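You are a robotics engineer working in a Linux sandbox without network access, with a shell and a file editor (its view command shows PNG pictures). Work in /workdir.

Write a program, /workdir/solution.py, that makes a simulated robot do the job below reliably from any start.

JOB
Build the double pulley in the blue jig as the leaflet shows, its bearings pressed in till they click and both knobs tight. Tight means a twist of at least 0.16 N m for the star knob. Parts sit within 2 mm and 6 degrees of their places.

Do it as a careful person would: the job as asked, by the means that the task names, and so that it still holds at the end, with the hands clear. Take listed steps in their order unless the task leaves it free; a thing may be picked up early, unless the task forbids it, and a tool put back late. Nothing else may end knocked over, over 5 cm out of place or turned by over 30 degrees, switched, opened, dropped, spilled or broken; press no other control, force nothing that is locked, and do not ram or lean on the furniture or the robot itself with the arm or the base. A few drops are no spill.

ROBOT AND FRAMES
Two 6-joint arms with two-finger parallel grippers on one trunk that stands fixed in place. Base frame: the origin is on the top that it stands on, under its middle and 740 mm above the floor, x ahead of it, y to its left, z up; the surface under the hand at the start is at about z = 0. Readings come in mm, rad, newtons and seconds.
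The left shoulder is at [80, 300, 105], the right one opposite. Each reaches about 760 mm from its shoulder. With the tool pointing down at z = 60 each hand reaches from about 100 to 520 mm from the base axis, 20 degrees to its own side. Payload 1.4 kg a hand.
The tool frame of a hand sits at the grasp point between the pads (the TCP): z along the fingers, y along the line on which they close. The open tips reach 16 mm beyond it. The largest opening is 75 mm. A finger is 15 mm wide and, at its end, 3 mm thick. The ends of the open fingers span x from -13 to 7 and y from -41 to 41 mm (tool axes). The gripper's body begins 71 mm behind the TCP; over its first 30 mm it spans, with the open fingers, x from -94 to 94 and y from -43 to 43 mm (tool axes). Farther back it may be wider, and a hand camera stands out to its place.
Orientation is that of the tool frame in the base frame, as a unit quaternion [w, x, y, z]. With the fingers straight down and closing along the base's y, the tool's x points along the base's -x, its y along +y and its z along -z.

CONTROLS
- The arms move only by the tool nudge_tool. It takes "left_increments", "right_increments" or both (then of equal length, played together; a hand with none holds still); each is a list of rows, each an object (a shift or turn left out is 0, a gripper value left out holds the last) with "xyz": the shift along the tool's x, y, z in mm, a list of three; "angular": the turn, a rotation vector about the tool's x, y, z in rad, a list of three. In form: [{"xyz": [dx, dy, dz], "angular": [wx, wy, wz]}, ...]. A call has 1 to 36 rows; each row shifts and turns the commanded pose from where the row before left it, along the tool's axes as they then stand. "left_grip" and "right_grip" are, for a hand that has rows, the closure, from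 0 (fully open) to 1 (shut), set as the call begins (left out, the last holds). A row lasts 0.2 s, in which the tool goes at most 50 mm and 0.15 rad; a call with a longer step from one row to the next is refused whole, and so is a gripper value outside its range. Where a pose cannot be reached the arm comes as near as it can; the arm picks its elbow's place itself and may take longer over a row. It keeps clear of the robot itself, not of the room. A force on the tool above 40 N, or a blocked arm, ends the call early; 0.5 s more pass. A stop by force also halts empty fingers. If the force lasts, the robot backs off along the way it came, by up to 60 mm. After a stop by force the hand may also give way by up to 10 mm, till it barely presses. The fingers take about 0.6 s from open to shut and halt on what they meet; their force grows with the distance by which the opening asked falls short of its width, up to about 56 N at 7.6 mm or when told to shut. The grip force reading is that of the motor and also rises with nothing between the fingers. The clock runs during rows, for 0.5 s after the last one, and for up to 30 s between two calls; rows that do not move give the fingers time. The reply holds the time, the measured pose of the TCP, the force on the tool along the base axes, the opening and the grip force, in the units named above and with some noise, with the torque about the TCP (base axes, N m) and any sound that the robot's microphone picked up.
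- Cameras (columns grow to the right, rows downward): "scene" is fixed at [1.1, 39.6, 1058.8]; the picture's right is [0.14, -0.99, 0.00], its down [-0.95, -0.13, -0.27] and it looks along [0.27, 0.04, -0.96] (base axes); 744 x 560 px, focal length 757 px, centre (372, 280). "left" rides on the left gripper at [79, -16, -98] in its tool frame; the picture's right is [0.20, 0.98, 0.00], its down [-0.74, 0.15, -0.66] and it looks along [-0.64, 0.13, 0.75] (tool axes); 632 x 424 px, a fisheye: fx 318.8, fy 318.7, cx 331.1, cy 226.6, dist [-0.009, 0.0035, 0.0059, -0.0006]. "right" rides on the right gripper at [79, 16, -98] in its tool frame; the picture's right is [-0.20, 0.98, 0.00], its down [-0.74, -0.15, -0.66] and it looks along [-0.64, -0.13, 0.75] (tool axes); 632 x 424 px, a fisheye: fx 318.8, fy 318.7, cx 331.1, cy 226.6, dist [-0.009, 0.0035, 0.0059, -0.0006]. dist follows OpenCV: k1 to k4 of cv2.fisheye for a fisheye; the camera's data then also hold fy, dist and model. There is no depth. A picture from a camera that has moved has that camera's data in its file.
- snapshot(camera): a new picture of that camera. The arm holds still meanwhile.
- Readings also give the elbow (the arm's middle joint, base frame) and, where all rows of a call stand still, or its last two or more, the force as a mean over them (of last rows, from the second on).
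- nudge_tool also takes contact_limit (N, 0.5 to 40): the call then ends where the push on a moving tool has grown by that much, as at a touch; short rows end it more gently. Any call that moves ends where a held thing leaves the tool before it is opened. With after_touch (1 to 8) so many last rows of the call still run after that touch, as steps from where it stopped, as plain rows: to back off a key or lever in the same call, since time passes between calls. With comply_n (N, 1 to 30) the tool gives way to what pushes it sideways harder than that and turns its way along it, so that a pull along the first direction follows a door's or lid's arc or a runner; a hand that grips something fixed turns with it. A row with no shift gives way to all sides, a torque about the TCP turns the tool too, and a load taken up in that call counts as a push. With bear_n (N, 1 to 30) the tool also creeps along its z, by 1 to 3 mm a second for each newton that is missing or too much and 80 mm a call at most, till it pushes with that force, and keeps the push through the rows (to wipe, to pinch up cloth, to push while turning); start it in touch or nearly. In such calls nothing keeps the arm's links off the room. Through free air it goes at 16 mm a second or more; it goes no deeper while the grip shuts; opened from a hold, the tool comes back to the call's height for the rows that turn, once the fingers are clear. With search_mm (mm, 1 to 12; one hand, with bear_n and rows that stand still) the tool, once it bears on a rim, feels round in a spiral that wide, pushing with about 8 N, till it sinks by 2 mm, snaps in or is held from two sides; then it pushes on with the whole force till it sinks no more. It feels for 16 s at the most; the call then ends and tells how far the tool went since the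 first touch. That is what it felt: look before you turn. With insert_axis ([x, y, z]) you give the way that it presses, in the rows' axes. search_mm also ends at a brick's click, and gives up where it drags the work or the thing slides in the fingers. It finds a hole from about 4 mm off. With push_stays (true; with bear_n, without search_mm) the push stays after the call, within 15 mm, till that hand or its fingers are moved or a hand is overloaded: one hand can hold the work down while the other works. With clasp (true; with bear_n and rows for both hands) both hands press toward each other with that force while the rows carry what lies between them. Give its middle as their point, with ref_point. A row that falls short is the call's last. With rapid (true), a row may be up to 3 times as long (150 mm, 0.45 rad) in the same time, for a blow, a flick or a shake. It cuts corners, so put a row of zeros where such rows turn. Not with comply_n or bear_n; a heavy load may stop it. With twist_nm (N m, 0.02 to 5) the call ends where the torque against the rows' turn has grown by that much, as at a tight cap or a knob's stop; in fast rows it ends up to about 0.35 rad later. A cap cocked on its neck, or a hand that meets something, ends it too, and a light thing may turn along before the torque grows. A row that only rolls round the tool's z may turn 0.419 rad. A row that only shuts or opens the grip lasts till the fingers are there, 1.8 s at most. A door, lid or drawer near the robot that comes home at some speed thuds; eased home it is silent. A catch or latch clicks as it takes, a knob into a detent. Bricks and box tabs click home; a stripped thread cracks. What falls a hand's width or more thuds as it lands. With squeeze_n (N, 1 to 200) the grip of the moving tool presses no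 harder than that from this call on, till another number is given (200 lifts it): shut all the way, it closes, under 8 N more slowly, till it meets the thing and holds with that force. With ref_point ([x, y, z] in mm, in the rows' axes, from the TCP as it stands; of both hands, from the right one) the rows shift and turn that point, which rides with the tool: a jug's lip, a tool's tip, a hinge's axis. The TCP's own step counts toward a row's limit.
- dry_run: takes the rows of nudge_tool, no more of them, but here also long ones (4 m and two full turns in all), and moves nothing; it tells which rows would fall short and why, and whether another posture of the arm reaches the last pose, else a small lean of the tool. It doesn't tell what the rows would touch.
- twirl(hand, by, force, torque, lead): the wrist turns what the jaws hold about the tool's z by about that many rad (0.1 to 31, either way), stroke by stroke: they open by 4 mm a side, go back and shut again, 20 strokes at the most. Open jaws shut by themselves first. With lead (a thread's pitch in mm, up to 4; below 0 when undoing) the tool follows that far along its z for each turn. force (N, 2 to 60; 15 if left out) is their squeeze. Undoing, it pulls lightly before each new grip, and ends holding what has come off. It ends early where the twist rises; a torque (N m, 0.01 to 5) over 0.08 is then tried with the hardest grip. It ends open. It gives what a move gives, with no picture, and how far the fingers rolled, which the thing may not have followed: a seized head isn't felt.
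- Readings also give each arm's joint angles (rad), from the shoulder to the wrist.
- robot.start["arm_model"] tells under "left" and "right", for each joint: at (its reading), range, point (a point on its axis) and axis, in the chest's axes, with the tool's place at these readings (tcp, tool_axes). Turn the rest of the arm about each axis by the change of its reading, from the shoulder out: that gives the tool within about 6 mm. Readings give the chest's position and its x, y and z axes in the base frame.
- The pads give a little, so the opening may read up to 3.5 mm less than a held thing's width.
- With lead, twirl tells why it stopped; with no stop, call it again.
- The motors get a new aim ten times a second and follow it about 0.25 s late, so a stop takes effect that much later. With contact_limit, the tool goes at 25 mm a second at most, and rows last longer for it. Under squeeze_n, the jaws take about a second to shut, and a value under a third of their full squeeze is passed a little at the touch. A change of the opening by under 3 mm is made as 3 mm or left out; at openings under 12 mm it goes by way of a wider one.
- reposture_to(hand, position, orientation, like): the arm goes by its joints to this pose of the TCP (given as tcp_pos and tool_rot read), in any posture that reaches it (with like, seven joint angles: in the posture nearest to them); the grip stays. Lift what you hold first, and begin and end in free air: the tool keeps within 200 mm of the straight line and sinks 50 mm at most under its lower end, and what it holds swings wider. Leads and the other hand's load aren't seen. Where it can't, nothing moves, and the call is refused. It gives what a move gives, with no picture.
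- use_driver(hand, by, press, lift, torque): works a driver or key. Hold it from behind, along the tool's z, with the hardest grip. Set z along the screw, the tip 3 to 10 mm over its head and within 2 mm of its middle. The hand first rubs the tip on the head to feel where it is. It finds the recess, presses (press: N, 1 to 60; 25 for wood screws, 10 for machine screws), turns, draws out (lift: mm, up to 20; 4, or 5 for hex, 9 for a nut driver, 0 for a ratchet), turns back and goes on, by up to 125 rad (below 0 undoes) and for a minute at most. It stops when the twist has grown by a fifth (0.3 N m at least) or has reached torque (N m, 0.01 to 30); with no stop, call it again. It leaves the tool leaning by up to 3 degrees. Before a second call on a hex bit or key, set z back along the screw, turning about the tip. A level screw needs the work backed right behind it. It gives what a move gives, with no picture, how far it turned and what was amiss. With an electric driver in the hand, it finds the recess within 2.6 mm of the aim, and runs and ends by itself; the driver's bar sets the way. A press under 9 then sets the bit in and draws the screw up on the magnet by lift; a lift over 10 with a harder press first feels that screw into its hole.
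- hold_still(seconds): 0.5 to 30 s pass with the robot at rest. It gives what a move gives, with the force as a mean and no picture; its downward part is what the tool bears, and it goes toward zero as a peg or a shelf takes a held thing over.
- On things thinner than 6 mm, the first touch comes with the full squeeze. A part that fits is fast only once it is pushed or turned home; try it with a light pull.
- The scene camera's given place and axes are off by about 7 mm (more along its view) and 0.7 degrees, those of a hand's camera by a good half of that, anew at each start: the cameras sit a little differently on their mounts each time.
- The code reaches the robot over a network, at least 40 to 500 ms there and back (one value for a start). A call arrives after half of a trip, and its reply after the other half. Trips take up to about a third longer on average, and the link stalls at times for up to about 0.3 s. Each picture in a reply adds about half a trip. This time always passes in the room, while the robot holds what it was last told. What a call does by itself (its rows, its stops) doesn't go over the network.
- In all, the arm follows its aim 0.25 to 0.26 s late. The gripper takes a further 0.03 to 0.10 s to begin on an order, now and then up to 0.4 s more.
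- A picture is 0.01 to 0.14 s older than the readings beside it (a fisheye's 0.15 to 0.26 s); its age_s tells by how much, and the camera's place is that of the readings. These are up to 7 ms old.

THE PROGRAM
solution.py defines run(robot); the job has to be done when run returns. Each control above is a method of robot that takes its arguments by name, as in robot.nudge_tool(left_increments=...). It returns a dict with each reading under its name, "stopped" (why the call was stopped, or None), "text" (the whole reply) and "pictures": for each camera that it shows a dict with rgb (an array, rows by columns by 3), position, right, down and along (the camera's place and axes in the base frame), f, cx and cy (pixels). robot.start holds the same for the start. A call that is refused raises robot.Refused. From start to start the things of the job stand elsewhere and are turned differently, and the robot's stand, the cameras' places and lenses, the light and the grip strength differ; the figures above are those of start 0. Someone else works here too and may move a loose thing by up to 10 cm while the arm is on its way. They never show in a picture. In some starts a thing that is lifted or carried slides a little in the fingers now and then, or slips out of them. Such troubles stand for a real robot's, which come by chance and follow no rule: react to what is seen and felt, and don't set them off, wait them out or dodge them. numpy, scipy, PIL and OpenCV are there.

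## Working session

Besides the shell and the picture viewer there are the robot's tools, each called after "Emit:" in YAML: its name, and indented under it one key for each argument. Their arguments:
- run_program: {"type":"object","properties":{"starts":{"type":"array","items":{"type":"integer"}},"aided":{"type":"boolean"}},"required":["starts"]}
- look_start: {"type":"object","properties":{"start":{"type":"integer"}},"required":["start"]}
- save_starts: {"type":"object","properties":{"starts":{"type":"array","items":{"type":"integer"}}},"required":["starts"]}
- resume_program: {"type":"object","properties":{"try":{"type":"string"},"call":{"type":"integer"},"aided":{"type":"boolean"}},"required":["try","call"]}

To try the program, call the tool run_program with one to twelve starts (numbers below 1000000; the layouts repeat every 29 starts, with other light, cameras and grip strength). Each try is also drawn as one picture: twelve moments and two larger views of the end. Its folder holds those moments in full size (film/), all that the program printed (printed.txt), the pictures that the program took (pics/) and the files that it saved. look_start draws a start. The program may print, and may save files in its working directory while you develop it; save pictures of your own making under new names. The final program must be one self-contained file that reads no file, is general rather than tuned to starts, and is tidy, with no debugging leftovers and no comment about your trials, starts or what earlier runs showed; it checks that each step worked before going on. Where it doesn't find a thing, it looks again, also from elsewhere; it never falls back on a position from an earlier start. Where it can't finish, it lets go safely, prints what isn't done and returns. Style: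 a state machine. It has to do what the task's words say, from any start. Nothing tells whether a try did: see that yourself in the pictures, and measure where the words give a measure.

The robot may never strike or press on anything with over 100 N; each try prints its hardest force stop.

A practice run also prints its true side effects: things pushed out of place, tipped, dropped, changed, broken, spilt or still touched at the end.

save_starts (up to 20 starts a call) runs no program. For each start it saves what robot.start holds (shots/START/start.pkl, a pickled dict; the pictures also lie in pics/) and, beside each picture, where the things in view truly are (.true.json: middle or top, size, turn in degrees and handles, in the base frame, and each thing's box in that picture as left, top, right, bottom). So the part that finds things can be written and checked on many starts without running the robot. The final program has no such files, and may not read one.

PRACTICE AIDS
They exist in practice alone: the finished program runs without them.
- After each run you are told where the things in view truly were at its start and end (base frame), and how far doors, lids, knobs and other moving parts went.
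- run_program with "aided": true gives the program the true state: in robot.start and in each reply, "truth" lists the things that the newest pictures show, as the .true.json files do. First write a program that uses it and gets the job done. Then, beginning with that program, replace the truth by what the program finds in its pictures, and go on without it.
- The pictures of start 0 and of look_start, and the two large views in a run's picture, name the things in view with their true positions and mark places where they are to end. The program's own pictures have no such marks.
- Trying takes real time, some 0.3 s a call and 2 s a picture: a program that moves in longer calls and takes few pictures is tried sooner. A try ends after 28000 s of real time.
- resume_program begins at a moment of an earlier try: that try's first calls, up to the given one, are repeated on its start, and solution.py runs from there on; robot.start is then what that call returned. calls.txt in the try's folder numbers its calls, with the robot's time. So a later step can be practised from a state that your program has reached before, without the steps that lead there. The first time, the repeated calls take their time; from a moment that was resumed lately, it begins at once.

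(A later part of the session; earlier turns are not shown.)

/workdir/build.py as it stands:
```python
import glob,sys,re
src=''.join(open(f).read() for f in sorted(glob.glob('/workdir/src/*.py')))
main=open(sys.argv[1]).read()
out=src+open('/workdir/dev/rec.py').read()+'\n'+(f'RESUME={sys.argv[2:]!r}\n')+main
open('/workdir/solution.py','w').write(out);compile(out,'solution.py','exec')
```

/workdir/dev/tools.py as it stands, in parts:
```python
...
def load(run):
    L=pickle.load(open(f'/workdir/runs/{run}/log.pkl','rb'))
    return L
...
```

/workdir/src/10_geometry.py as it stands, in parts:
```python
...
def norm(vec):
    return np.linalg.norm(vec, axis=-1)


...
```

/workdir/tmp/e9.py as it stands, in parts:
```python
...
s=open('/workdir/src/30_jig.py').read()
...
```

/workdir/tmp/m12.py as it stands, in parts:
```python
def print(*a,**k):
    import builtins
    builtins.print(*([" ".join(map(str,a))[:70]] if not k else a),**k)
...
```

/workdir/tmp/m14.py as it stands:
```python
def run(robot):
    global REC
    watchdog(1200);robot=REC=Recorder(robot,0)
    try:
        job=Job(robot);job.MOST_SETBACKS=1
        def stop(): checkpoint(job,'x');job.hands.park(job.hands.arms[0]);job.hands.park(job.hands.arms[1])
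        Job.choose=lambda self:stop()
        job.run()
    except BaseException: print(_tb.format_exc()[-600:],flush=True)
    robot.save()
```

```bash
cd /workdir && python3 build.py tmp/m14.py && cat tmp/m6.py && cat dev/rec.py && cat tmp/n.sh
```

```text
def print(*a,**k):
    import builtins
    builtins.print(*([" ".join(map(str,a))[:90]] if not k else a),**k)
def run(robot):
    global REC
    watchdog(5400);robot=REC=Recorder(robot,int(RESUME[1]) if RESUME else 0)
    try:
        job=restore(f'/workdir/runs/{RESUME[0]}/ck_{RESUME[1]}.pkl') if RESUME else Job(robot)
        job.MOST_SETBACKS=job.setbacks+10
        job.run(job.choose if RESUME else None)
    except BaseException: print(_tb.format_exc()[-300:],flush=True)
    robot.save()
# development only: records every call
import pickle as _pk, time as _tm, traceback as _tb, os as _os
class Recorder:
    def __init__(s,robot,n=0):
        s._r=robot;s.Refused=robot.Refused;s.start=robot.start;s.log=[];s.notes=open('notes.txt','w');s.n=n;s.truth=None;s.t0=_tm.time();s.t=0
        s._add('start',{},robot.start)
    def __reduce__(s): return (int,())
    def _add(s,name,kw,r):
        r2={k:v for k,v in r.items() if k!='pictures'};r2['pictures']={}
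        for c,p in r['pictures'].items():
            r2['pictures'][c]={k:v for k,v in p.items() if k!='rgb'};r2['pictures'][c]['png']=cv2.imencode('.jpg',p['rgb'],[cv2.IMWRITE_JPEG_QUALITY,97,cv2.IMWRITE_JPEG_SAMPLING_FACTOR,cv2.IMWRITE_JPEG_SAMPLING_FACTOR_444])[1]
        s.t=r.get('t',s.t)
        if r.get('truth'): s.truth=r['truth']
        s.log.append(dict(n=s.n,name=name,kw=kw,reply=r2,tags={}))
    def tag(s,**kw): s.log[-1]['tags'].update(kw)
    def note(s,*a):
        with np.printoptions(precision=2,suppress=True,linewidth=200): print(f'[{s.n} {s.t:.0f}s {_tm.time()-s.t0:.0f}]',*[round(float(x),2) if isinstance(x,(float,np.floating)) else x for x in a],file=s.notes,flush=True)
    def __getattr__(s,name):
        f=getattr(s._r,name)
        def call(**kw):
            s.n+=1
            try: r=f(**kw)
            except s.Refused as e: s.note('REFUSED',name,e);raise
            s._add(name,kw,r)
            extra=[l for l in r['text'].split('\n') if not l.startswith(('t:','left_','right_','chest','taken')) and 'joints allow' not in l and 'stops so far' not in l]
            if extra: s.note('  robot:',name,' | '.join(extra).split('; the commanded')[0].replace('the force on the tool changed by as much as was asked','contact'))
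            return r
        return call
    def save(s): _pk.dump(s.log,open('log.pkl','wb'))
REC=None
def note(*a):
    if REC: REC.note(*a)
def tag(**kw):
    if REC: REC.tag(**kw)
def watchdog(seconds):
    import threading,os,signal
    def late(*a): raise KeyboardInterrupt('watchdog')
    try: signal.signal(signal.SIGALRM,late);signal.alarm(int(seconds))
    except Exception: pass
    t=threading.Timer(seconds+60,lambda:os._exit(3));t.daemon=True;t.start()
class _P(_pk.Pickler):
    def persistent_id(s,o):
        if isinstance(o,Kind): return 'kind:'+o.name if o in KINDS else 'posture:%s,%d'%(o.name,POSTURES[o.part].index(o))
        if isinstance(o,type) and globals().get(o.__name__) is o: return 'class:'+o.__name__
        if o is REC: return 'robot:'
class _U(_pk.Unpickler):
    def persistent_load(s,i):
        k,n=i.split(':')
        if k=='posture': return POSTURES[{x.name:x for x in KINDS}[n[:-2]]][int(n[-1])]
        return {x.name:x for x in KINDS}[n] if k=='kind' else globals()[n] if k=='class' else REC
def checkpoint(job,label):
    import gzip
    if REC and job.looks<6:
        with gzip.open(f'ck_{REC.n}.pkl','wb',1) as f: _P(f).dump(job)
        note('CHECKPOINT',label)
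def restore(path):
    import gzip
    return _U(gzip.open(path,'rb')).load()
def truths(*names,near=None):
    T=[t for t in ((REC.truth or []) if REC else []) if t['name'] in names]
    if near is not None: T=sorted(T,key=lambda t:norm(np.subtract(t['centre'],near)))[:1]
    return ' '.join('<%d,%d z%d-%d y%d t%d>'%(*t['centre'][:2],*t['foot_top_z'],t['yaw'],t['tilt']) for t in T)
def align_note(arm,seat,jig,level,known):
    if not (REC and REC.truth): return
    at=(jig@seat.pose(level))[:3,3]
    P=sorted([t for t in REC.truth if t['name']==seat.kind.name],key=lambda t:norm(np.subtract(t['centre'],at)*[1,1,3]))
    B=sorted([t for t in REC.truth if t['name']==BOLT.name],key=lambda t:norm(np.subtract(t['centre'],at)[:2]))[:len(seat.axles)]
    if P and len(B)==len(seat.axles) and seat.kind is not BOLT:
        d=np.subtract(P[0]['centre'],np.mean([b['centre'] for b in B],0))-known;h=arm.hand[:3,:2]*[[1],[1],[0]]
        note('ALIGN',seat.kind.name.split()[-1],*(d@(h/norm(h.T))),np.mean(P[0]['foot_top_z'])-seat.kind.height/2-level-known[2],float(np.arccos(-arm.hand[2,2])))
#!/bin/bash
# n.sh run from to [pattern]
awk -v a=$2 -v b=$3 '{n=substr($1,2)+0; if(n>=a&&n<=b) print}' /workdir/runs/$1/notes.txt | grep -v -E '\] (>>|CHECKPOINT|fly)|nudge_tool stops so far|snapshot stops so far' | grep -E "${4:-.}" | sed -E 's/^\[([0-9]+) [0-9]+s [0-9]+\]/\1/; s/ +/ /g; s/\[ /[/g; s/(\.[0-9])[0-9]/\1/g' | cut -c1-${W:-150}
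```

Emit:
run_program:
  starts: [321,323,314,121,118,92]
  aided: true

```text
start 321: the program ran to its end; ended at 128 s after 58 calls; force stops 0; side effects: none; picture: runs/046_start321/film.png
truly, at the start (base frame, mm): side plate middle [550.0, 380.0, 18.0], turned -123.0 degrees; side plate middle [626.0, 331.0, 18.0], turned -123.0 degrees; axle bolt middle [654.0, 243.0, 26.0], turned 13.0 degrees; flanged bush middle [702.0, 450.0, 5.0], turned -138.0 degrees; pulley wheel middle [241.0, 178.0, 8.0], turned 21.0 degrees; spacer middle [503.0, 134.0, 4.0], turned 52.0 degrees; washer middle [126.0, -91.0, 17.0], turned -133.0 degrees; axle bolt middle [399.0, 459.0, 26.0], turned -154.0 degrees; flanged bush middle [414.0, 298.0, 5.0], turned -27.0 degrees; pulley wheel middle [250.0, -16.0, 8.0], turned -107.0 degrees; spacer middle [69.0, -36.0, 4.0], turned 35.0 degrees; washer middle [164.0, -127.0, 17.0], turned -133.0 degrees; ball bearing middle [354.0, -20.0, 5.0], turned 173.0 degrees; star knob middle [534.0, 203.0, 11.0], turned -22.0 degrees; ball bearing middle [50.0, 100.0, 5.0], turned -180.0 degrees; star knob middle [481.0, 87.0, 11.0], turned 27.0 degrees
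truly, at the end (base frame, mm): side plate middle [550.0, 380.0, 18.0], turned -123.0 degrees; side plate middle [626.0, 331.0, 18.0], turned -123.0 degrees; axle bolt middle [654.0, 243.0, 26.0], turned 13.0 degrees; flanged bush middle [702.0, 450.0, 5.0], turned -138.0 degrees; pulley wheel middle [241.0, 178.0, 8.0], turned 21.0 degrees; spacer middle [503.0, 134.0, 4.0], turned 52.0 degrees; washer middle [126.0, -91.0, 17.0], turned -133.0 degrees; axle bolt middle [399.0, 459.0, 26.0], turned -154.0 degrees; flanged bush middle [414.0, 298.0, 5.0], turned -27.0 degrees; pulley wheel middle [250.0, -16.0, 8.0], turned -107.0 degrees; spacer middle [69.0, -36.0, 4.0], turned 35.0 degrees; washer middle [164.0, -127.0, 17.0], turned -133.0 degrees; ball bearing middle [354.0, -20.0, 5.0], turned 173.0 degrees; star knob middle [534.0, 203.0, 11.0], turned -22.0 degrees; ball bearing middle [50.0, 100.0, 5.0], turned -180.0 degrees; star knob middle [481.0, 87.0, 11.0], turned 27.0 degrees

start 323: the program ran to its end; ended at 95 s after 45 calls; force stops 0; side effects: none; picture: runs/046_start323/film.png
truly, at the start (base frame, mm): side plate middle [317.0, 315.0, 18.0], turned -94.0 degrees; side plate middle [407.0, 309.0, 18.0], turned -94.0 degrees; axle bolt middle [221.0, 312.0, 26.0], turned 4.0 degrees; flanged bush middle [208.0, 367.0, 5.0], turned -142.0 degrees; pulley wheel middle [241.0, -207.0, 8.0], turned -112.0 degrees; spacer middle [316.0, -192.0, 4.0], turned -79.0 degrees; washer middle [351.0, -307.0, 17.0], turned -109.0 degrees; axle bolt middle [260.0, -91.0, 26.0], turned -37.0 degrees; flanged bush middle [270.0, -25.0, 5.0], turned -167.0 degrees; pulley wheel middle [385.0, -196.0, 8.0], turned 169.0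 degrees; spacer middle [445.0, -73.0, 4.0], turned -11.0 degrees; washer middle [400.0, -324.0, 17.0], turned -109.0 degrees; ball bearing middle [182.0, -48.0, 5.0], turned 21.0 degrees; star knob middle [411.0, 145.0, 11.0], turned 0.0 degrees; ball bearing middle [421.0, -453.0, 5.0], turned 89.0 degrees; star knob middle [406.0, 57.0, 11.0], turned 163.0 degrees
truly, at the end (base frame, mm): side plate middle [317.0, 315.0, 18.0], turned -94.0 degrees; side plate middle [407.0, 309.0, 18.0], turned -94.0 degrees; axle bolt middle [221.0, 312.0, 26.0], turned 4.0 degrees; flanged bush middle [208.0, 367.0, 5.0], turned -142.0 degrees; pulley wheel middle [241.0, -207.0, 8.0], turned -112.0 degrees; spacer middle [316.0, -192.0, 4.0], turned -79.0 degrees; washer middle [351.0, -307.0, 17.0], turned -109.0 degrees; axle bolt middle [260.0, -91.0, 26.0], turned -37.0 degrees; flanged bush middle [270.0, -25.0, 5.0], turned -167.0 degrees; pulley wheel middle [385.0, -196.0, 8.0], turned 169.0 degrees; spacer middle [445.0, -73.0, 4.0], turned -11.0 degrees; washer middle [400.0, -324.0, 17.0], turned -109.0 degrees; ball bearing middle [182.0, -48.0, 5.0], turned 21.0 degrees; star knob middle [411.0, 145.0, 11.0], turned 0.0 degrees; ball bearing middle [421.0, -453.0, 5.0], turned 89.0 degrees; star knob middle [406.0, 57.0, 11.0], turned 163.0 degrees

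start 314: the program ran to its end; ended at 111 s after 52 calls; force stops 0; side effects: none; picture: runs/046_start314/film.png
truly, at the start (base frame, mm): side plate middle [321.0, 504.0, 18.0], turned -98.0 degrees; side plate middle [410.0, 491.0, 18.0], turned -98.0 degrees; axle bolt middle [189.0, -46.0, 26.0], turned -35.0 degrees; flanged bush middle [245.0, 316.0, 5.0], turned -164.0 degrees; pulley wheel middle [258.0, -71.0, 8.0], turned 2.0 degrees; spacer middle [118.0, -155.0, 4.0], turned -129.0 degrees; washer middle [326.0, -278.0, 17.0], turned -82.0 degrees; axle bolt middle [336.0, 309.0, 26.0], turned 73.0 degrees; flanged bush middle [517.0, 350.0, 5.0], turned 109.0 degrees; pulley wheel middle [392.0, -148.0, 8.0], turned 94.0 degrees; spacer middle [405.0, -7.0, 4.0], turned -115.0 degrees; washer middle [378.0, -270.0, 17.0], turned -82.0 degrees; ball bearing middle [129.0, -26.0, 5.0], turned -13.0 degrees; star knob middle [229.0, 199.0, 11.0], turned 131.0 degrees; ball bearing middle [181.0, 119.0, 5.0], turned -91.0 degrees; star knob middle [463.0, -220.0, 11.0], turned 137.0 degrees
truly, at the end (base frame, mm): side plate middle [321.0, 504.0, 18.0], turned -98.0 degrees; side plate middle [410.0, 491.0, 18.0], turned -98.0 degrees; axle bolt middle [189.0, -46.0, 26.0], turned -35.0 degrees; flanged bush middle [245.0, 316.0, 5.0], turned -164.0 degrees; pulley wheel middle [258.0, -71.0, 8.0], turned 2.0 degrees; spacer middle [118.0, -155.0, 4.0], turned -129.0 degrees; washer middle [326.0, -278.0, 17.0], turned -82.0 degrees; axle bolt middle [336.0, 309.0, 26.0], turned 73.0 degrees; flanged bush middle [517.0, 350.0, 5.0], turned 109.0 degrees; pulley wheel middle [392.0, -148.0, 8.0], turned 94.0 degrees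; spacer middle [405.0, -7.0, 4.0], turned -115.0 degrees; washer middle [378.0, -270.0, 17.0], turned -82.0 degrees; ball bearing middle [129.0, -26.0, 5.0], turned -13.0 degrees; star knob middle [229.0, 199.0, 11.0], turned 131.0 degrees; ball bearing middle [181.0, 119.0, 5.0], turned -91.0 degrees; star knob middle [463.0, -220.0, 11.0], turned 137.0 degrees

start 121: the program ran to its end; ended at 99 s after 49 calls; force stops 0; side effects: none; picture: runs/046_start121/film.png
truly, at the start (base frame, mm): side plate middle [295.0, 577.0, 18.0], turned -79.0 degrees; side plate middle [383.0, 594.0, 18.0], turned -79.0 degrees; axle bolt middle [115.0, 474.0, 26.0], turned -169.0 degrees; flanged bush middle [313.0, 466.0, 5.0], turned -30.0 degrees; pulley wheel middle [180.0, -82.0, 8.0], turned -87.0 degrees; spacer middle [298.0, -68.0, 4.0], turned 19.0 degrees; washer middle [303.0, -133.0, 17.0], turned -104.0 degrees; flanged bush middle [422.0, 419.0, 5.0], turned -22.0 degrees; pulley wheel middle [82.0, 112.0, 8.0], turned -37.0 degrees; spacer middle [412.0, -112.0, 4.0], turned -135.0 degrees; washer middle [353.0, -146.0, 17.0], turned -104.0 degrees; ball bearing middle [317.0, -6.0, 5.0], turned 140.0 degrees; star knob middle [264.0, 288.0, 11.0], turned 9.0 degrees; ball bearing middle [297.0, 86.0, 5.0], turned -95.0 degrees; star knob middle [228.0, 212.0, 11.0], turned 170.0 degrees; enamel mug middle [568.0, -305.0, 40.0], turned 50.0 degrees
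truly, at the end (base frame, mm): side plate middle [295.0, 577.0, 18.0], turned -79.0 degrees; side plate middle [383.0, 594.0, 18.0], turned -79.0 degrees; axle bolt middle [115.0, 474.0, 26.0], turned -169.0 degrees; flanged bush middle [313.0, 466.0, 5.0], turned -30.0 degrees; pulley wheel middle [180.0, -82.0, 8.0], turned -87.0 degrees; spacer middle [298.0, -68.0, 4.0], turned 19.0 degrees; washer middle [303.0, -133.0, 17.0], turned -104.0 degrees; axle bolt middle [159.0, 279.0, 26.0], turned -7.0 degrees; pulley wheel middle [82.0, 112.0, 8.0], turned -37.0 degrees; spacer middle [412.0, -112.0, 4.0], turned -135.0 degrees; washer middle [353.0, -146.0, 17.0], turned -104.0 degrees; ball bearing middle [317.0, -6.0, 5.0], turned 140.0 degrees; star knob middle [264.0, 288.0, 11.0], turned 9.0 degrees; ball bearing middle [297.0, 86.0, 5.0], turned -95.0 degrees; star knob middle [228.0, 212.0, 11.0], turned 170.0 degrees; washer pegs middle [328.0, -139.0, 10.0], turned -104.0 degrees

start 118: the program ran to its end; ended at 140 s after 65 calls; force stops 0; side effects: none; picture: runs/046_start118/film.png
truly, at the start (base frame, mm): side plate middle [550.0, 380.0, 18.0], turned -123.0 degrees; side plate middle [626.0, 331.0, 18.0], turned -123.0 degrees; axle bolt middle [654.0, 243.0, 26.0], turned 13.0 degrees; flanged bush middle [702.0, 450.0, 5.0], turned -138.0 degrees; pulley wheel middle [241.0, 178.0, 8.0], turned 21.0 degrees; spacer middle [503.0, 134.0, 4.0], turned 52.0 degrees; washer middle [126.0, -91.0, 17.0], turned -133.0 degrees; axle bolt middle [399.0, 459.0, 26.0], turned -154.0 degrees; flanged bush middle [414.0, 298.0, 5.0], turned -27.0 degrees; pulley wheel middle [250.0, -16.0, 8.0], turned -107.0 degrees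; spacer middle [69.0, -36.0, 4.0], turned 35.0 degrees; washer middle [164.0, -127.0, 17.0], turned -133.0 degrees; ball bearing middle [354.0, -20.0, 5.0], turned 173.0 degrees; star knob middle [534.0, 203.0, 11.0], turned -22.0 degrees; ball bearing middle [50.0, 100.0, 5.0], turned -180.0 degrees; star knob middle [481.0, 87.0, 11.0], turned 27.0 degrees
truly, at the end (base frame, mm): side plate middle [550.0, 380.0, 18.0], turned -123.0 degrees; side plate middle [626.0, 331.0, 18.0], turned -123.0 degrees; axle bolt middle [654.0, 243.0, 26.0], turned 13.0 degrees; flanged bush middle [702.0, 450.0, 5.0], turned -138.0 degrees; pulley wheel middle [241.0, 178.0, 8.0], turned 21.0 degrees; spacer middle [503.0, 134.0, 4.0], turned 52.0 degrees; washer middle [126.0, -91.0, 17.0], turned -133.0 degrees; axle bolt middle [399.0, 459.0, 26.0], turned -154.0 degrees; flanged bush middle [414.0, 298.0, 5.0], turned -27.0 degrees; pulley wheel middle [250.0, -16.0, 8.0], turned -107.0 degrees; spacer middle [69.0, -36.0, 4.0], turned 35.0 degrees; washer middle [164.0, -127.0, 17.0], turned -133.0 degrees; ball bearing middle [354.0, -20.0, 5.0], turned 173.0 degrees; star knob middle [534.0, 203.0, 11.0], turned -22.0 degrees; ball bearing middle [50.0, 100.0, 5.0], turned -180.0 degrees; star knob middle [481.0, 87.0, 11.0], turned 27.0 degrees

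start 92: the program ran to its end; ended at 95 s after 46 calls; force stops 0; side effects: none; picture: runs/046_start92/film.png
truly, at the start (base frame, mm): side plate middle [295.0, 577.0, 18.0], turned -79.0 degrees; side plate middle [383.0, 594.0, 18.0], turned -79.0 degrees; axle bolt middle [115.0, 474.0, 26.0], turned -169.0 degrees; flanged bush middle [313.0, 466.0, 5.0], turned -30.0 degrees; pulley wheel middle [180.0, -82.0, 8.0], turned -87.0 degrees; spacer middle [298.0, -68.0, 4.0], turned 19.0 degrees; washer middle [303.0, -133.0, 17.0], turned -104.0 degrees; flanged bush middle [422.0, 419.0, 5.0], turned -22.0 degrees; pulley wheel middle [82.0, 112.0, 8.0], turned -37.0 degrees; spacer middle [412.0, -112.0, 4.0], turned -135.0 degrees; washer middle [353.0, -146.0, 17.0], turned -104.0 degrees; ball bearing middle [317.0, -6.0, 5.0], turned 140.0 degrees; star knob middle [264.0, 288.0, 11.0], turned 9.0 degrees; ball bearing middle [297.0, 86.0, 5.0], turned -95.0 degrees; star knob middle [228.0, 212.0, 11.0], turned 170.0 degrees; enamel mug middle [568.0, -305.0, 40.0], turned 50.0 degrees
truly, at the end (base frame, mm): side plate middle [295.0, 577.0, 18.0], turned -79.0 degrees; side plate middle [383.0, 594.0, 18.0], turned -79.0 degrees; axle bolt middle [115.0, 474.0, 26.0], turned -169.0 degrees; flanged bush middle [313.0, 466.0, 5.0], turned -30.0 degrees; pulley wheel middle [180.0, -82.0, 8.0], turned -87.0 degrees; spacer middle [298.0, -68.0, 4.0], turned 19.0 degrees; washer middle [303.0, -133.0, 17.0], turned -104.0 degrees; axle bolt middle [159.0, 279.0, 26.0], turned -7.0 degrees; flanged bush middle [422.0, 419.0, 5.0], turned -22.0 degrees; pulley wheel middle [82.0, 112.0, 8.0], turned -37.0 degrees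; spacer middle [412.0, -112.0, 4.0], turned -135.0 degrees; washer middle [353.0, -146.0, 17.0], turned -104.0 degrees; ball bearing middle [317.0, -6.0, 5.0], turned 140.0 degrees; star knob middle [264.0, 288.0, 11.0], turned 9.0 degrees; ball bearing middle [297.0, 86.0, 5.0], turned -95.0 degrees; plate rest middle [339.0, 585.0, 8.0], turned -79.0 degrees
```

```bash
cd /workdir && for s in 321 323 314 121 118 92; do echo "== $s"; cat runs/046_start$s/printed.txt | head -3; grep -E "robot:|SETBACK|glide off|learnt" runs/046_start$s/notes.txt | cut -c1-110; grep fly runs/046_start$s/notes.txt | python3 -c "
import sys,re
o=[]
for l in sys.stdin:
    v=[float(x) for x in re.findall(r'[\d.]+|inf',l.split('[')[-1])]
    if min(v)>0.5:o.append((l.split()[0][1:],l.split()[4],min(v),v.index(min(v))))
print(o)"; done
```

```text
== 321
[21 35s 34] learnt left 1135 0.45 [ 1.85 -0.22  0.14  0.82  0.89 -1.88  0.06 -0.02  0.81  1.08  0.13  0.04] [ 
[44 73s 75] learnt right 334 0.4 [ 2.09  0.74 -0.18  0.42  0.98 -3.33  0.    0.02  0.47  2.17  0.14  0.07] [ 1
[('45', 'right', 0.51, 5)]
== 323
[19 33s 32] learnt left 1114 0.38 [-0.88  0.37 -0.23  2.43  0.46  0.81  0.02  0.    0.78  1.27  0.09  0.05] [1
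[35 61s 59]   robot: dry_run every row is in reach
[41 74s 70] learnt right 1093 0.46 [-0.36  0.64  0.28  3.37  0.07  2.71  0.02  0.    1.14  1.73  0.11  0.  ] [
[]
== 314
[19 33s 34] learnt left 1364 0.49 [-3.22  0.03  0.96  2.09 -0.77  3.15  0.03 -0.03  0.83  1.28  0.13  0.01] [1
[41 74s 71] learnt right 638 0.54 [-3.15  1.19 -0.39  5.22 -1.6   2.79  0.   -0.01  0.86  1.07  0.08  0.07] [-
[]
== 121
[19 34s 34] learnt left 1313 0.4 [ 6.03 -0.03  0.58  2.46  1.2  -5.65  0.01 -0.02  0.91  2.14  0.14 -0.01] [ 2
[38 61s 60] learnt right 195 0.5 [ 5.98  0.66 -0.88 -1.78  0.73 -2.45  0.01  0.02  0.86  1.86  0.13  0.03] [ 6
[('0', 'right', 15.61, 0), ('20', 'right', 11.48, 0), ('22', 'right', 10.51, 0)]
== 118
[19 34s 35] learnt left 1267 0.49 [ 2.3  -0.38  0.29  0.79  0.92 -2.29  0.06 -0.04  1.14  1.21  0.12  0.01] [ 
[42 72s 73] learnt right 303 0.52 [ 2.44 -0.11  0.52  0.16  1.03 -3.31  0.04  0.    0.42  1.44  0.13  0.05] [ 
[('0', 'right', 12.93, 0), ('20', 'right', 11.53, 0), ('22', 'right', 11.43, 0)]
== 92
[14 23s 25]   robot: dry_run every row is in reach
[17 28s 28]   robot: dry_run every row is in reach
[21 36s 35] learnt left 1325 0.4 [ 6.41 -0.26  0.63  2.51  1.26 -6.11  0.03 -0.02  0.81  2.11  0.11 -0.02] [ 2
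[40 68s 65] learnt right 197 0.71 [ 6.37  1.12 -1.52 -1.44  0.79 -2.12 -0.01  0.04  0.83  2.08  0.11  0.1 ] [ 
[42 68s 91]   robot: dry_run every row is in reach
[]
```

```bash
cd /workdir && cat > tmp/mf.py <<'E'
import pickle,sys,glob,numpy as np
for d in sorted(glob.glob('/workdir/runs/%s_start*'%sys.argv[1])):
    L=pickle.load(open(d+'/log.pkl','rb'))
    o=[]
    for e in L:
        r=e['reply']
        for s in('left','right'):
            if s+'_wrist_force' in r:
                f=np.linalg.norm(r[s+'_wrist_force'][:2])
                o.append((round(f),e['n'],s[0]))
    print(d[-12:],sorted(o)[::-1][:4],[ (e['n'],l[:60]) for e in L for l in e['reply']['text'].split('\n') if 'lean' in l and 'dry' not in e['name']][:2])
E
python3 tmp/mf.py 046; cat src/80_job.py src/75_hands.py
```

```text
046_start118 [(7, 31, 'r'), (6, 54, 'l'), (6, 37, 'r'), (6, 16, 'l')] []
046_start121 [(5, 33, 'r'), (4, 27, 'r'), (3, 40, 'r'), (3, 35, 'r')] []
046_start314 [(8, 31, 'r'), (6, 50, 'l'), (6, 43, 'r'), (5, 39, 'r')] []
046_start321 [(8, 53, 'l'), (7, 37, 'r'), (6, 56, 'l'), (6, 18, 'l')] []
046_start323 [(6, 38, 'r'), (6, 31, 'r'), (5, 29, 'r'), (5, 18, 'l')] []
/046_start92 [(8, 29, 'r'), (6, 33, 'r'), (5, 35, 'r'), (4, 39, 'r')] []
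# ----------------------------------------------------------------------------
# The job, as a state machine: each state does its step and returns the next.
# ----------------------------------------------------------------------------

class Job:
    MOST_SETBACKS = 25
    MOST_ATTEMPTS = 50
    MOST_PRESSES = MOST_DRAGS = 4
    MOST_STROKES = 70
    SEATED_WITHIN = 3.0
    EMPTY_BELOW = 4.5

    def __init__(self, robot):
        self.robot, self.hands = robot, Hands(robot)
        self.room = self.hands.room
        self.steps, self.filled = leaflet_steps(), []
        self.move = self.fitter = self.winder = self.seen = None
        self.after_setback = self.survey
        self.on_axle = self.hidden = False
        self.lost_at = np.array([300.0, 0.0, 0.0])
        self.presses = []
        self.setbacks = self.attempts = self.looks = self.drags = self.strokes = self.clicks_before = 0

    def run(self, state=None):
        state = state or self.survey
        while state is not None:
            try:
                note('>>', state.__name__)
                state = state()
            except (Setback, ValueError, self.robot.Refused) as trouble:
                print('Setback:', trouble)
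                note('SETBACK', trouble, _tb.format_exc() if isinstance(trouble, ValueError) else '')
                self.setbacks += 1
                state = self.recover if self.setbacks <= self.MOST_SETBACKS else self.give_up

    def clicks(self):
        return sum(arm.clicks for arm in self.hands.arms)

    def open_seats(self):
        """The seats of the leaflet's first step that isn't done."""
        steps = ([seat for seat in seats if seat not in self.filled] for seats in self.steps)
        return next(filter(None, steps), [])

    def survey(self):
        self.hands.survey()
        self.after_setback = self.choose
        for _ in range(10):
            missing = [kind for kind in KINDS if len(self.room.loose(kind)) < 2]
            if missing:
                self.hands.search(missing)
        return self.choose

    def choose(self):
        """Settles on the next seat, and on the part, the hand and the grip for it."""
        seats = self.open_seats()
        self.after_setback, self.on_axle, self.presses = self.choose, False, []
        self.attempts += 1
        if not seats:
            return self.finish
        if self.attempts > self.MOST_ATTEMPTS:
            return self.give_up
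        checkpoint(self, 'choose')
        if len(self.room.loose(seats[0].kind)) < self.room.wanted[seats[0].kind] and self.looks < 3:
            return self.search
        self.move = move = self.hands.best_move(seats)
        if move is None:
            return self.search
        note('DO', move.seat.name, move.arm.side, move.cost, move.relay, move.thing.pose[:2, 3], move.thing.kind.tilt, 'pitch', np.arccos(-move.grip[2, 2]))
        return self.approach

    def search(self):
        """Looks for a part that is missing; one that stays so may have fallen over."""
        kind = self.open_seats()[0].kind
        self.looks += 1
        if self.looks > 4:
            self.room.fallen[kind] = self.lost_at, min(Room.SCATTER + 30 * (self.looks - 4), 700)
        self.hands.search([kind])
        return self.choose

    def lose(self, place, fallen=None):
        """A part isn't where it was: it has to be looked for round there."""
        self.looks, self.lost_at = 0, place
        self.room.unsearch(place)
        if fallen:
            self.room.fallen[fallen.part] = place, Room.SCATTER

    def approach(self):
        """Goes over the part and looks whether it and its neighbours are still there."""
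        hands, arm, thing, grip = self.hands, self.move.arm, self.move.thing, self.move.grip
        kind, was, planned = thing.kind, thing.pose, hands.pick_costs(arm, thing, grip)
        hands.failed_grips.append((arm.side, thing.pose @ grip))
        hands.go_over(arm, hands.above(arm, thing.pose @ grip), thing.kind.gape)
        picture = arm.look()
        if hands.look_at(picture, thing, (12, 6, 3, 2), 0.5, thing.kind.least_share):
            thing.quality = 1.0 if kind in KINDS else thing.quality
            hands.failed_grips.pop()
        else:
            self.room.things.remove(thing)
            self.lose(thing.pose[:3, 3])
        self.room.drop_ghosts(picture)
        self.room.add_parts(picture, thing.pose[:3, 3], 140)
        changed = thing not in self.room.things or thing.kind is not kind or turn_between(thing.pose, was) > 1
        if changed or hands.pick_costs(arm, thing, grip) > planned + 1.2:
            return self.choose
        return self.drag if self.drags < self.MOST_DRAGS and hands.hemmed_in(self.move) else self.grip

    def drag(self):
        self.drags += 1
        self.hands.drag(self.move.thing)
        return self.inspect if self.hidden else self.choose

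    def grip(self):
        hands, arm, thing, grip = self.hands, self.move.arm, self.move.thing, self.move.grip
        hands.failed_grips.append((arm.side, thing.pose @ grip))
        hands.come_down(arm, shifted(thing.pose @ grip, 20 * UP))
        if not hands.look_at(arm.look(), thing, (6, 3, 2), 3.0, 0.4):
            raise Setback('the %s does not show under the hand' % thing.kind.name)
        hands.take(arm, thing, grip)
        hands.failed_grips.pop()
        self.clicks_before = self.clicks()
        if self.move.relay or self.hidden:
            return self.relay
        return self.tip_upright if thing.kind.tilt else self.start_thread if thing.kind is KNOB else self.put_on

    def relay(self):
        self.hands.set_down(self.move.arm, self.move.seat)
        return self.inspect if self.hidden else self.after_setback

    def tip_upright(self):
        """Turns the hand with a part that had fallen over, and lets it go so that it lands on a better side."""
        arm = self.move.arm
        self.hands.bring_down(arm, self.hands.tipping_pose(arm))
        self.lose(apply(arm.hand, TIP_POINT), arm.load.kind)
        self.hands.let_go(arm)
        return self.choose

    def put_on(self):
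        self.fitter = Fitter(self.hands, self.move.arm, self.move.seat)
        self.after_setback = self.inspect
        if not self.fitter.get_past(self.move.seat.catches[0]):
            raise Setback('the %s does not go on' % self.move.seat.name)
        self.on_axle, self.after_setback = True, self.check
        return self.lower

    def lower(self):
        self.fitter.lower()
        self.hands.let_go(self.move.arm)
        return self.check

    def check(self):
        """Looks whether the part lies in its seat; where that isn't plain, the fingertips feel for it."""
        seat = self.move.seat
        self.seen = self.hands.see_on_axle(self.move.arm, seat)
        if self.seen is None:
            return self.press if self.on_axle and seat.kind.press_opening else self.look_again
        if seat.kind is KNOB:
            return self.take_hold
        plain = seat.kind is BOLT or (self.on_axle and seat.kind is not BEARING)
        return self.seated if plain and self.seen[2, 3] < self.SEATED_WITHIN else self.press

    def look_again(self):
        """Looks at the seat from another side; if it stays empty, the part is lost."""
        if len(self.presses) >= 2:
            return self.inspect
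        self.move.arm, _ = self.hands.face_seat(self.move.seat, FULL_OPENING, self.presses)
        return self.check

    def press(self):
        """Presses a bearing till it clicks, or nudges another part down."""
        seat = self.move.seat
        if len(self.presses) >= self.MOST_PRESSES:
            return self.give_up
        force = (30 if seat.kind is BEARING else 9) + 2 * len(self.presses)
        self.move.arm, felt = self.hands.press(seat, force, self.presses)
        note('felt', felt)
        if felt < -self.EMPTY_BELOW:
            return self.inspect
        self.on_axle = True
        if seat.kind is BEARING and self.clicks() == self.clicks_before:
            return self.press
        return self.seated if felt < self.SEATED_WITHIN else self.check

    def start_thread(self):
        self.winder = Winder(self.hands, self.move.arm, self.move.seat)
        self.winder.set_on()
        self.on_axle, self.after_setback = True, self.check
        self.winder.catch_thread()
        return self.wind

    def take_hold(self):
        """Brings the hand back to a knob that is on its bolt but not yet tight."""
        self.presses = []
        self.winder.take_hold(self.seen)
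        if self.winder.to_go > 6.5:
            self.winder.catch_thread()
        return self.wind

    def wind(self):
        self.strokes += 1
        if self.strokes > self.MOST_STROKES:
            return self.give_up
        self.winder.go_back()
        self.winder.check_progress()
        return self.tighten if self.winder.wind() else self.wind

    def tighten(self):
        if not self.winder.tighten():
            return self.wind
        self.hands.let_go(self.winder.arm)
        seen = self.hands.see_on_axle(self.winder.arm, self.move.seat)
        if seen is not None and seen[2, 3] > self.SEATED_WITHIN + 1:
            raise Setback('the %s is stiff before it is down' % self.move.seat.name)
        return self.seated

    def seated(self):
        seat = self.move.seat
        self.room.build(seat.kind, self.room.jig @ seat.pose(seat.level))
        self.filled.append(seat)
        self.attempts = self.looks = self.drags = self.strokes = 0
        return self.inspect if seat.kind is KNOB else self.choose

    def inspect(self):
        """After a jolt, looks whether the top part on each axle is still there; one that isn't is to be put back."""
        self.after_setback, self.hidden = self.inspect, False
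        tops = {axle: seat for seat in self.filled for axle in seat.axles}
        missing = [seat for seat in dict.fromkeys(tops.values()) if seat.kind is not KNOB and not self.hands.finds_seated(seat)]
        places = [(self.room.jig @ seat.pose(seat.level))[:3, 3] for seat in missing]
        self.hidden = any(self.room.covered(place) for place in places)
        if self.hidden or not missing:
            return self.choose
        for seat, place in zip(missing, places):
            self.filled.remove(seat)
            self.room.unbuild(seat.kind, place)
            self.lose(place, seat.kind)
        return self.inspect

    def recover(self):
        """Gets the hands clear after a setback. A part on its axle is let go; any other is kept and laid down."""
        for arm in self.hands.arms:
            if arm.load is not None and not arm.holds():
                place = apply(arm.hand, TIP_POINT)
                note('DROP', arm.load.kind.name, place, truths(arm.load.kind.name))
                self.lose(place, arm.load.kind)
                if self.room.in_jig(place, 10) and arm.load.kind.part is not KNOB:
                    self.after_setback = self.check
                elif self.room.in_jig(place, 90) and not self.on_axle:
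                    self.after_setback = self.inspect
            if arm.holds() and not self.on_axle:
                self.hands.rise(arm)
            elif arm.load is not None or arm.side not in self.hands.parked:
                self.hands.let_go(arm)
        return self.relay if any(arm.holds() for arm in self.hands.arms) else self.after_setback

    def give_up(self):
        """Lays down what the hands hold, draws them back, and tells what isn't done."""
        for arm in self.hands.arms:
            for step in (self.lay_down, self.hands.let_go, self.hands.park):
                try:
                    step(arm)
                except (Setback, ValueError, self.robot.Refused) as trouble:
                    print('Setback:', trouble)
        print('Not done:', ', '.join(seat.name for seats in self.steps for seat in seats if seat not in self.filled))

    def lay_down(self, arm):
        if arm.holds() and not self.on_axle:
            self.hands.set_down(arm, self.move.seat)

    def finish(self):
        self.after_setback = self.finish
        for arm in self.hands.arms:
            self.hands.park(arm)
        print('Done.')
# ----------------------------------------------------------------------------
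# Taking parts up, putting them on, and pressing.
# ----------------------------------------------------------------------------

class Hands(Planner):
    def come_down(self, arm, target):
        """From above to a pose a little over the work."""
        lifts = np.linspace(max(arm.hand[2, 3] - target[2, 3], 0), 0, 5)[1:]
        arm.glide([arm.model.joints(self.passable(arm, shifted(target, lifts[:, None] * UP)))])

    def look_at(self, picture, thing, reaches, level_spread, least_share):
        """Sets a loose part's pose by a picture; False if it isn't there."""
        fit = thing.kind.settle(picture, thing.pose, reaches, level_spread)
        tag(fit=fit.local, kind=thing.kind.name, cam=picture.pose)
        note('look_at', thing.kind.name, fit.share, fit.pose[:3, 3] - thing.pose[:3, 3])
        if fit.share >= least_share:
            thing.pose = fit.pose
        return fit.share >= least_share

    def look_in_hand(self, arm, picture, spread):
        """Sets the held part's pose by a picture. It is expected within spread, but may have slid along the pads."""
        kind, hand = arm.load.kind, arm.hand
        part = hand @ arm.load.pose
        axes = np.stack([np.cross(hand[:3, 1], part[:3, 2]), hand[:3, 1], part[:3, 2]], 1)
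        pivot = pose(apply(part, kind.touch_level * UP), Rotation.from_matrix(axes).as_matrix())
        fit = kind.fit(picture, part, spread, (10, 5, 2, 2), pivot)
        slides = [pose()] + [pivot @ small_pose([0, 0, -drop, 0, tilt, 0]) @ inverse(pivot)
                             for drop, tilt in zip(*mesh((3, 8), (-0.2, 0, 0.2))) if fit.merit < 0.3]
        slid = max((kind.fit(picture, slide @ part, np.maximum(spread, (5, 0, 5, 0, 0.25, 0.15)), (14, 8, 4, 2, 2), slide @ pivot)
                    for slide in slides), key=lambda fit: fit.merit)
        note('in hand', fit.share, fit.merit, fit.x[:3], np.degrees(fit.x[3:]), '|', slid.merit, slid.x[:3], np.degrees(slid.x[3:]), arm.opening, truths(kind.name, near=apply(hand, TIP_POINT)))
        if slid.merit > max(1.25 * fit.merit + 0.08, 0.45):
            note('SLID')
            fit = slid
        tag(fit=fit.local, kind=kind.name, hand=hand, cam=picture.pose, opening=arm.opening)
        if fit.share > 0.3:
            arm.load.pose = inverse(hand) @ fit.pose

    def see_jig(self, picture):
        """The jig's pose as a picture from close by has it; once on, the upper plate counts as a part of it."""
        jig, cover = self.room.jig, Outline()
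        for plate in [thing.pose for thing in self.room.built if thing.kind is PLATE][1:]:
            cover.include(PLATE.outline(apply(inverse(plate), picture.pose[:3, 3])), inverse(jig) @ plate)
        fit = fit_jig(picture, jig, 2.0, 0.006, (8, 4), False, cover)
        tag(jig=fit.local)
        note('jig', fit.sides, fit.good.sum(), fit.x[:3], np.degrees(fit.x[3:]))
        return fit.pose

    def take(self, arm, thing, grip):
        """Grips a part that the open hand hovers over and has just looked at."""
        kind, target = thing.kind, thing.pose @ grip
        arm.move(shifted(target, 16 * UP), 1.5)
        feel = kind.tip_level + 4.5 if kind not in KINDS and kind.tip_level <= 1 else 0.0
        if not arm.sink(shifted(target, -feel * UP), 3.2 if feel else 5.5):
            arm.move(target, 1.6, 1.0, tries=2)
        elif arm.miss(target)[2] < 4 + feel:
            arm.ease()
        else:
            raise Setback('the fingers met something over the ' + kind.name)
        note('grasp off', arm.miss(target), truths(kind.name, near=thing.pose[:3, 3]))
        arm.set_jaws(0)
        note('gripped', arm.opening)
        if not -3.5 < arm.opening - kind.width < 2.0:
            trouble = 'the grip on the %s is %.0f mm wide' % (kind.name, arm.opening)
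            arm.set_jaws(kind.gape)
            thing.belief = min(thing.belief, 0.8)
            raise Setback(trouble)
        self.room.lift(thing)
        held = inverse(arm.hand) @ thing.pose
        arm.load, thing.pose = thing, pose(held[:3, 3] * [1, 0, 1], grip[:3, :3].T if kind.tilt else held[:3, :3])
        if not kind.tilt:
            thing.kind = kind.part
            spread = (2.5, 0.5, 1.0, 0.01, 0.01, 0.1) if kind in KINDS else (2.5, 0.5, 2.5, 0.05, 0.1, 0.1)
            self.look_in_hand(arm, arm.look(), spread)

    def drag(self, thing):
        """Slides a part over the table, clear of its neighbours, with the fingertips pressing on it."""
        arm, hand, shift = self.way_out(thing)
        self.go_over(arm, self.above(arm, hand), self.DRAG_OPENING)
        self.come_down(arm, shifted(hand, 14 * UP))
        arm.move(shifted(hand, 12 * UP))
        if arm.sink(shifted(hand, -(hand[2, 3] - TIP + 3) * UP)):
            for _ in range(int(norm(shift) / 5)):
                arm.push(shifted(arm.aimed, 5 * shift / norm(shift) + np.clip(arm.lag() - 3.5, -3, 3) * UP))
                note('drag', arm.miss(hand), arm.lag(), arm.force, truths(thing.kind.name, near=thing.pose[:3, 3]))
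                if arm.stopped or norm(arm.miss(arm.aimed)[:2]) > 15:
                    break
            thing.pose, thing.quality = shifted(thing.pose, arm.miss(hand) * [1, 1, 0] - thing.pose[2, 3] * UP), 0.0
        self.let_go(arm)

    def let_go(self, arm):
        """Opens the fingers a little and draws the hand back up."""
        arm.load = None
        arm.ease()
        arm.set_jaws(min(arm.opening + 12, FULL_OPENING))
        self.rise(arm)

    def bring_over(self, arm, seat, turn):
        """Carries the held part to just over its seat and looks; returns the jig's pose as seen from there."""
        over = self.room.jig @ seat.pose(seat.catches[0] + 8) @ turned(turn) @ inverse(arm.load.pose)
        self.go_over(arm, self.above(arm, shifted(over, 5 * UP), max(seat.kind.tip_level, 0)))
        self.come_down(arm, over)
        picture = arm.look()
        self.look_in_hand(arm, picture, (0.5, 0.3, 1.5, 0.005, 0.02, 0.02))
        return self.see_jig(picture)

    def bring_down(self, arm, hand):
        """Carries the held part to a pose of the hand in which it meets the table."""
        lowest = apply(hand, self.points(arm))[:, 2].min()
        self.go_over(arm, self.above(arm, hand, max(apply(hand, TIP_POINT)[2] - lowest, 0)))
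        self.come_down(arm, shifted(hand, 12 * UP))
        arm.sink(shifted(hand, -6 * UP))

    def set_down(self, arm, seat):
        """Lays the held part on the table, where it can be taken in a better grip."""
        spot = self.free_spot(arm, seat)
        self.bring_down(arm, spot @ inverse(arm.load.pose))
        self.room.lay(arm.load, spot)
        self.let_go(arm)

    def see_on_axle(self, arm, seat):
        """The part's pose from its seat, if the hand's camera shows it on its axle; else None, and what lies about is noted."""
        picture, kind = arm.look(), seat.kind
        part = self.see_jig(picture) @ seat.pose(seat.level)
        turns, turn_spread = (np.arange(3) * kind.period / 3, 0.5) if kind is KNOB else ([0.0], 0.05)
        fit = max((kind.fit(picture, shifted(part, lift * UP) @ turned(turn), (0.6, 0.6, 5, 0, 0, turn_spread), (6, 3, 2))
                   for turn in turns for lift in (0, 7)), key=lambda fit: fit.merit)
        tag(fit=fit.local, kind=kind.name, cam=picture.pose)
        note('SEATED?', seat.name, fit.share, fit.pose[:3, 3] - part[:3, 3], truths(kind.name, near=part[:3, 3]))
        if fit.share > (0.5 if kind is BOLT else 0.3) and fit.pose[2, 3] > part[2, 3] - 4:
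            return inverse(part) @ fit.pose
        self.room.add_parts(picture, self.room.jig[:3, 3], 140)

    def finds_seated(self, seat):
        """Looks from up to three sides whether a part is in its seat."""
        sides = []
        return any(self.see_on_axle(self.face_seat(seat, FULL_OPENING, sides)[0], seat) is not None for _ in range(3))

    def face_seat(self, seat, opening, avoid):
        """Brings a hand over a seat, upright; its turn is unlike those to avoid, and is added to them.

        Returns the arm, and the hand's pose in the jig's frame with the fingertips on the seated part."""
        hands = self.room.jig @ seat.pose(seat.level + seat.kind.press_level + TIP) @ pose(rot=tool_rot(YAWS))
        heights = self.room.heights(open_axles=seat.axles)
        costs = np.array([self.strain(arm, hands, 35, heights, opening) + 0.05 * turn_between(hands, arm.hand)
                          + 0.3 * (arm.side in self.parked) + norm(hands[0, :2, 3] - shoulder(arm.side)[:2]) / 200
                          for arm in self.arms]) + sum(np.cos(YAWS - yaw) ** 2 for yaw in avoid)
        index, choice = np.unravel_index(costs.argmin(), costs.shape)
        avoid.append(YAWS[choice])
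        self.go_over(self.arms[index], self.above(self.arms[index], hands[choice]), opening)
        return self.arms[index], inverse(self.room.jig) @ hands[choice]

    def press(self, seat, force, avoid):
        """Presses a part down with the fingertips at both sides of its bolt, up to a force or a click.

        Returns the arm that did it, and how far above its seat the part was felt."""
        arm, local = self.face_seat(seat, seat.kind.press_opening, avoid)
        clear = (BOLT_TOP + 5 - seat.level - seat.kind.press_level) * UP
        self.come_down(arm, shifted(self.room.jig @ local, clear + 2 * UP))
        hand = self.see_jig(arm.look()) @ local
        arm.move(shifted(hand, clear), 1.0)
        if not arm.sink(shifted(hand, 9 * UP), 6.0):
            arm.move(shifted(hand, 8 * UP), 0.9, tries=3)
        unloaded, clicks = arm.force[2], arm.clicks
        for _ in range(18):
            arm.push(shifted(hand, (arm.aimed[2, 3] - hand[2, 3] - 3.5) * UP))
            note('press', arm.miss(hand), arm.lag(), arm.force - [0, 0, unloaded])
            if arm.stopped or arm.clicks > clicks or (arm.force[2] - unloaded > force and arm.lag() > 2.4):
                break
        felt = arm.miss(hand)[2] + 0.1 * arm.lag()
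        arm.ease(3.0)
        self.rise(arm)
        return arm, felt


class Fitter:
    """A hand that slides the part it holds down into its seat."""

    TRIALS = ((0, 0), (1.7, 0), (-1.7, 0), (0, 1.7), (0, -1.7), (2, 2), (-2, -2), (2, -2), (-2, 2), (3.4, 0), (-3.4, 0),
              (0, 3.4), (0, -3.4))

    def __init__(self, hands, arm, seat):
        """Brings the part over its seat, with the turn that suits the hand best."""
        self.hands, self.arm, self.seat = hands, arm, seat
        grips = turned(seat.turns) @ inverse(arm.load.pose)
        costs = hands.seat_strain(arm, seat, grips) + 0.05 * turn_between(hands.room.jig @ seat.pose(0) @ grips, arm.hand)
        if not np.isfinite(costs.min()):
            raise Setback('the %s hand does not reach the seat in this grip' % arm.side)
        turn = seat.turns[costs.argmin()]
        self.axle = hands.bring_over(arm, seat, turn) @ seat.pose(0) @ turned(turn)
        self.offset = np.zeros(3)

    def hand_at(self, level):
        return shifted(self.axle @ pose(level * UP) @ inverse(self.arm.load.pose), self.offset)

    def level(self):
        return self.arm.miss(self.hand_at(0))[2]

    def get_past(self, catch):
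        """Lowers the part past a level at which it can catch, trying round about; False if it won't go."""
        arm, middle = self.arm, self.offset
        if self.level() > catch + 12 and arm.sink(self.hand_at(catch + 5), 6.0):
            return False
        for trial in self.TRIALS:
            self.offset = middle + arm.hand[:3, :2] @ trial * [1, 1, 0]
            arm.push(self.hand_at(catch + 3.5))
            arm.move(self.hand_at(catch + 3.5), 0.8, 1.5, tries=5)
            aligned = arm.miss(self.hand_at(catch + 3.5))  # dev
            align_note(arm, self.seat, self.axle @ inverse(self.seat.pose(0)), catch + 3.5, aligned + self.offset)
            arm.sink(self.hand_at(catch - 8.5))
            note('peck', trial, aligned, self.level() - catch, arm.lag(), truths(self.seat.kind.name, near=apply(arm.hand, TIP_POINT)))
            if self.level() < catch - 4.2:
                return True
            arm.push(self.hand_at(catch + 4.5))
            self.hands.look_in_hand(arm, arm.look(), (0.5, 0.3, 1.0, 0.005, 0.05, 0.02))
        self.offset = middle
        return False

    def lower(self):
        """Lowers the part along its bolt as far as it will go."""
        seat = self.seat
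        if all(self.get_past(catch) for catch in seat.catches[1:]):
            stop = WHEEL_TOP - BEARING.tip_level if seat.kind is BEARING else seat.level
            if self.level() < stop + 8 or not self.arm.sink(self.hand_at(stop + 4), 6.0):
                self.arm.sink(self.hand_at(stop - 1))
            note('down', self.level() - stop, self.arm.lag(), self.arm.force)
```

```bash
cd /workdir && python3 final.py && rm -rf tmp/src_047 && cp -r src tmp/src_047 && cp solution.py tmp/final_047.py
```

```text
lines 2690 longest 130 undefined []
unused []
```

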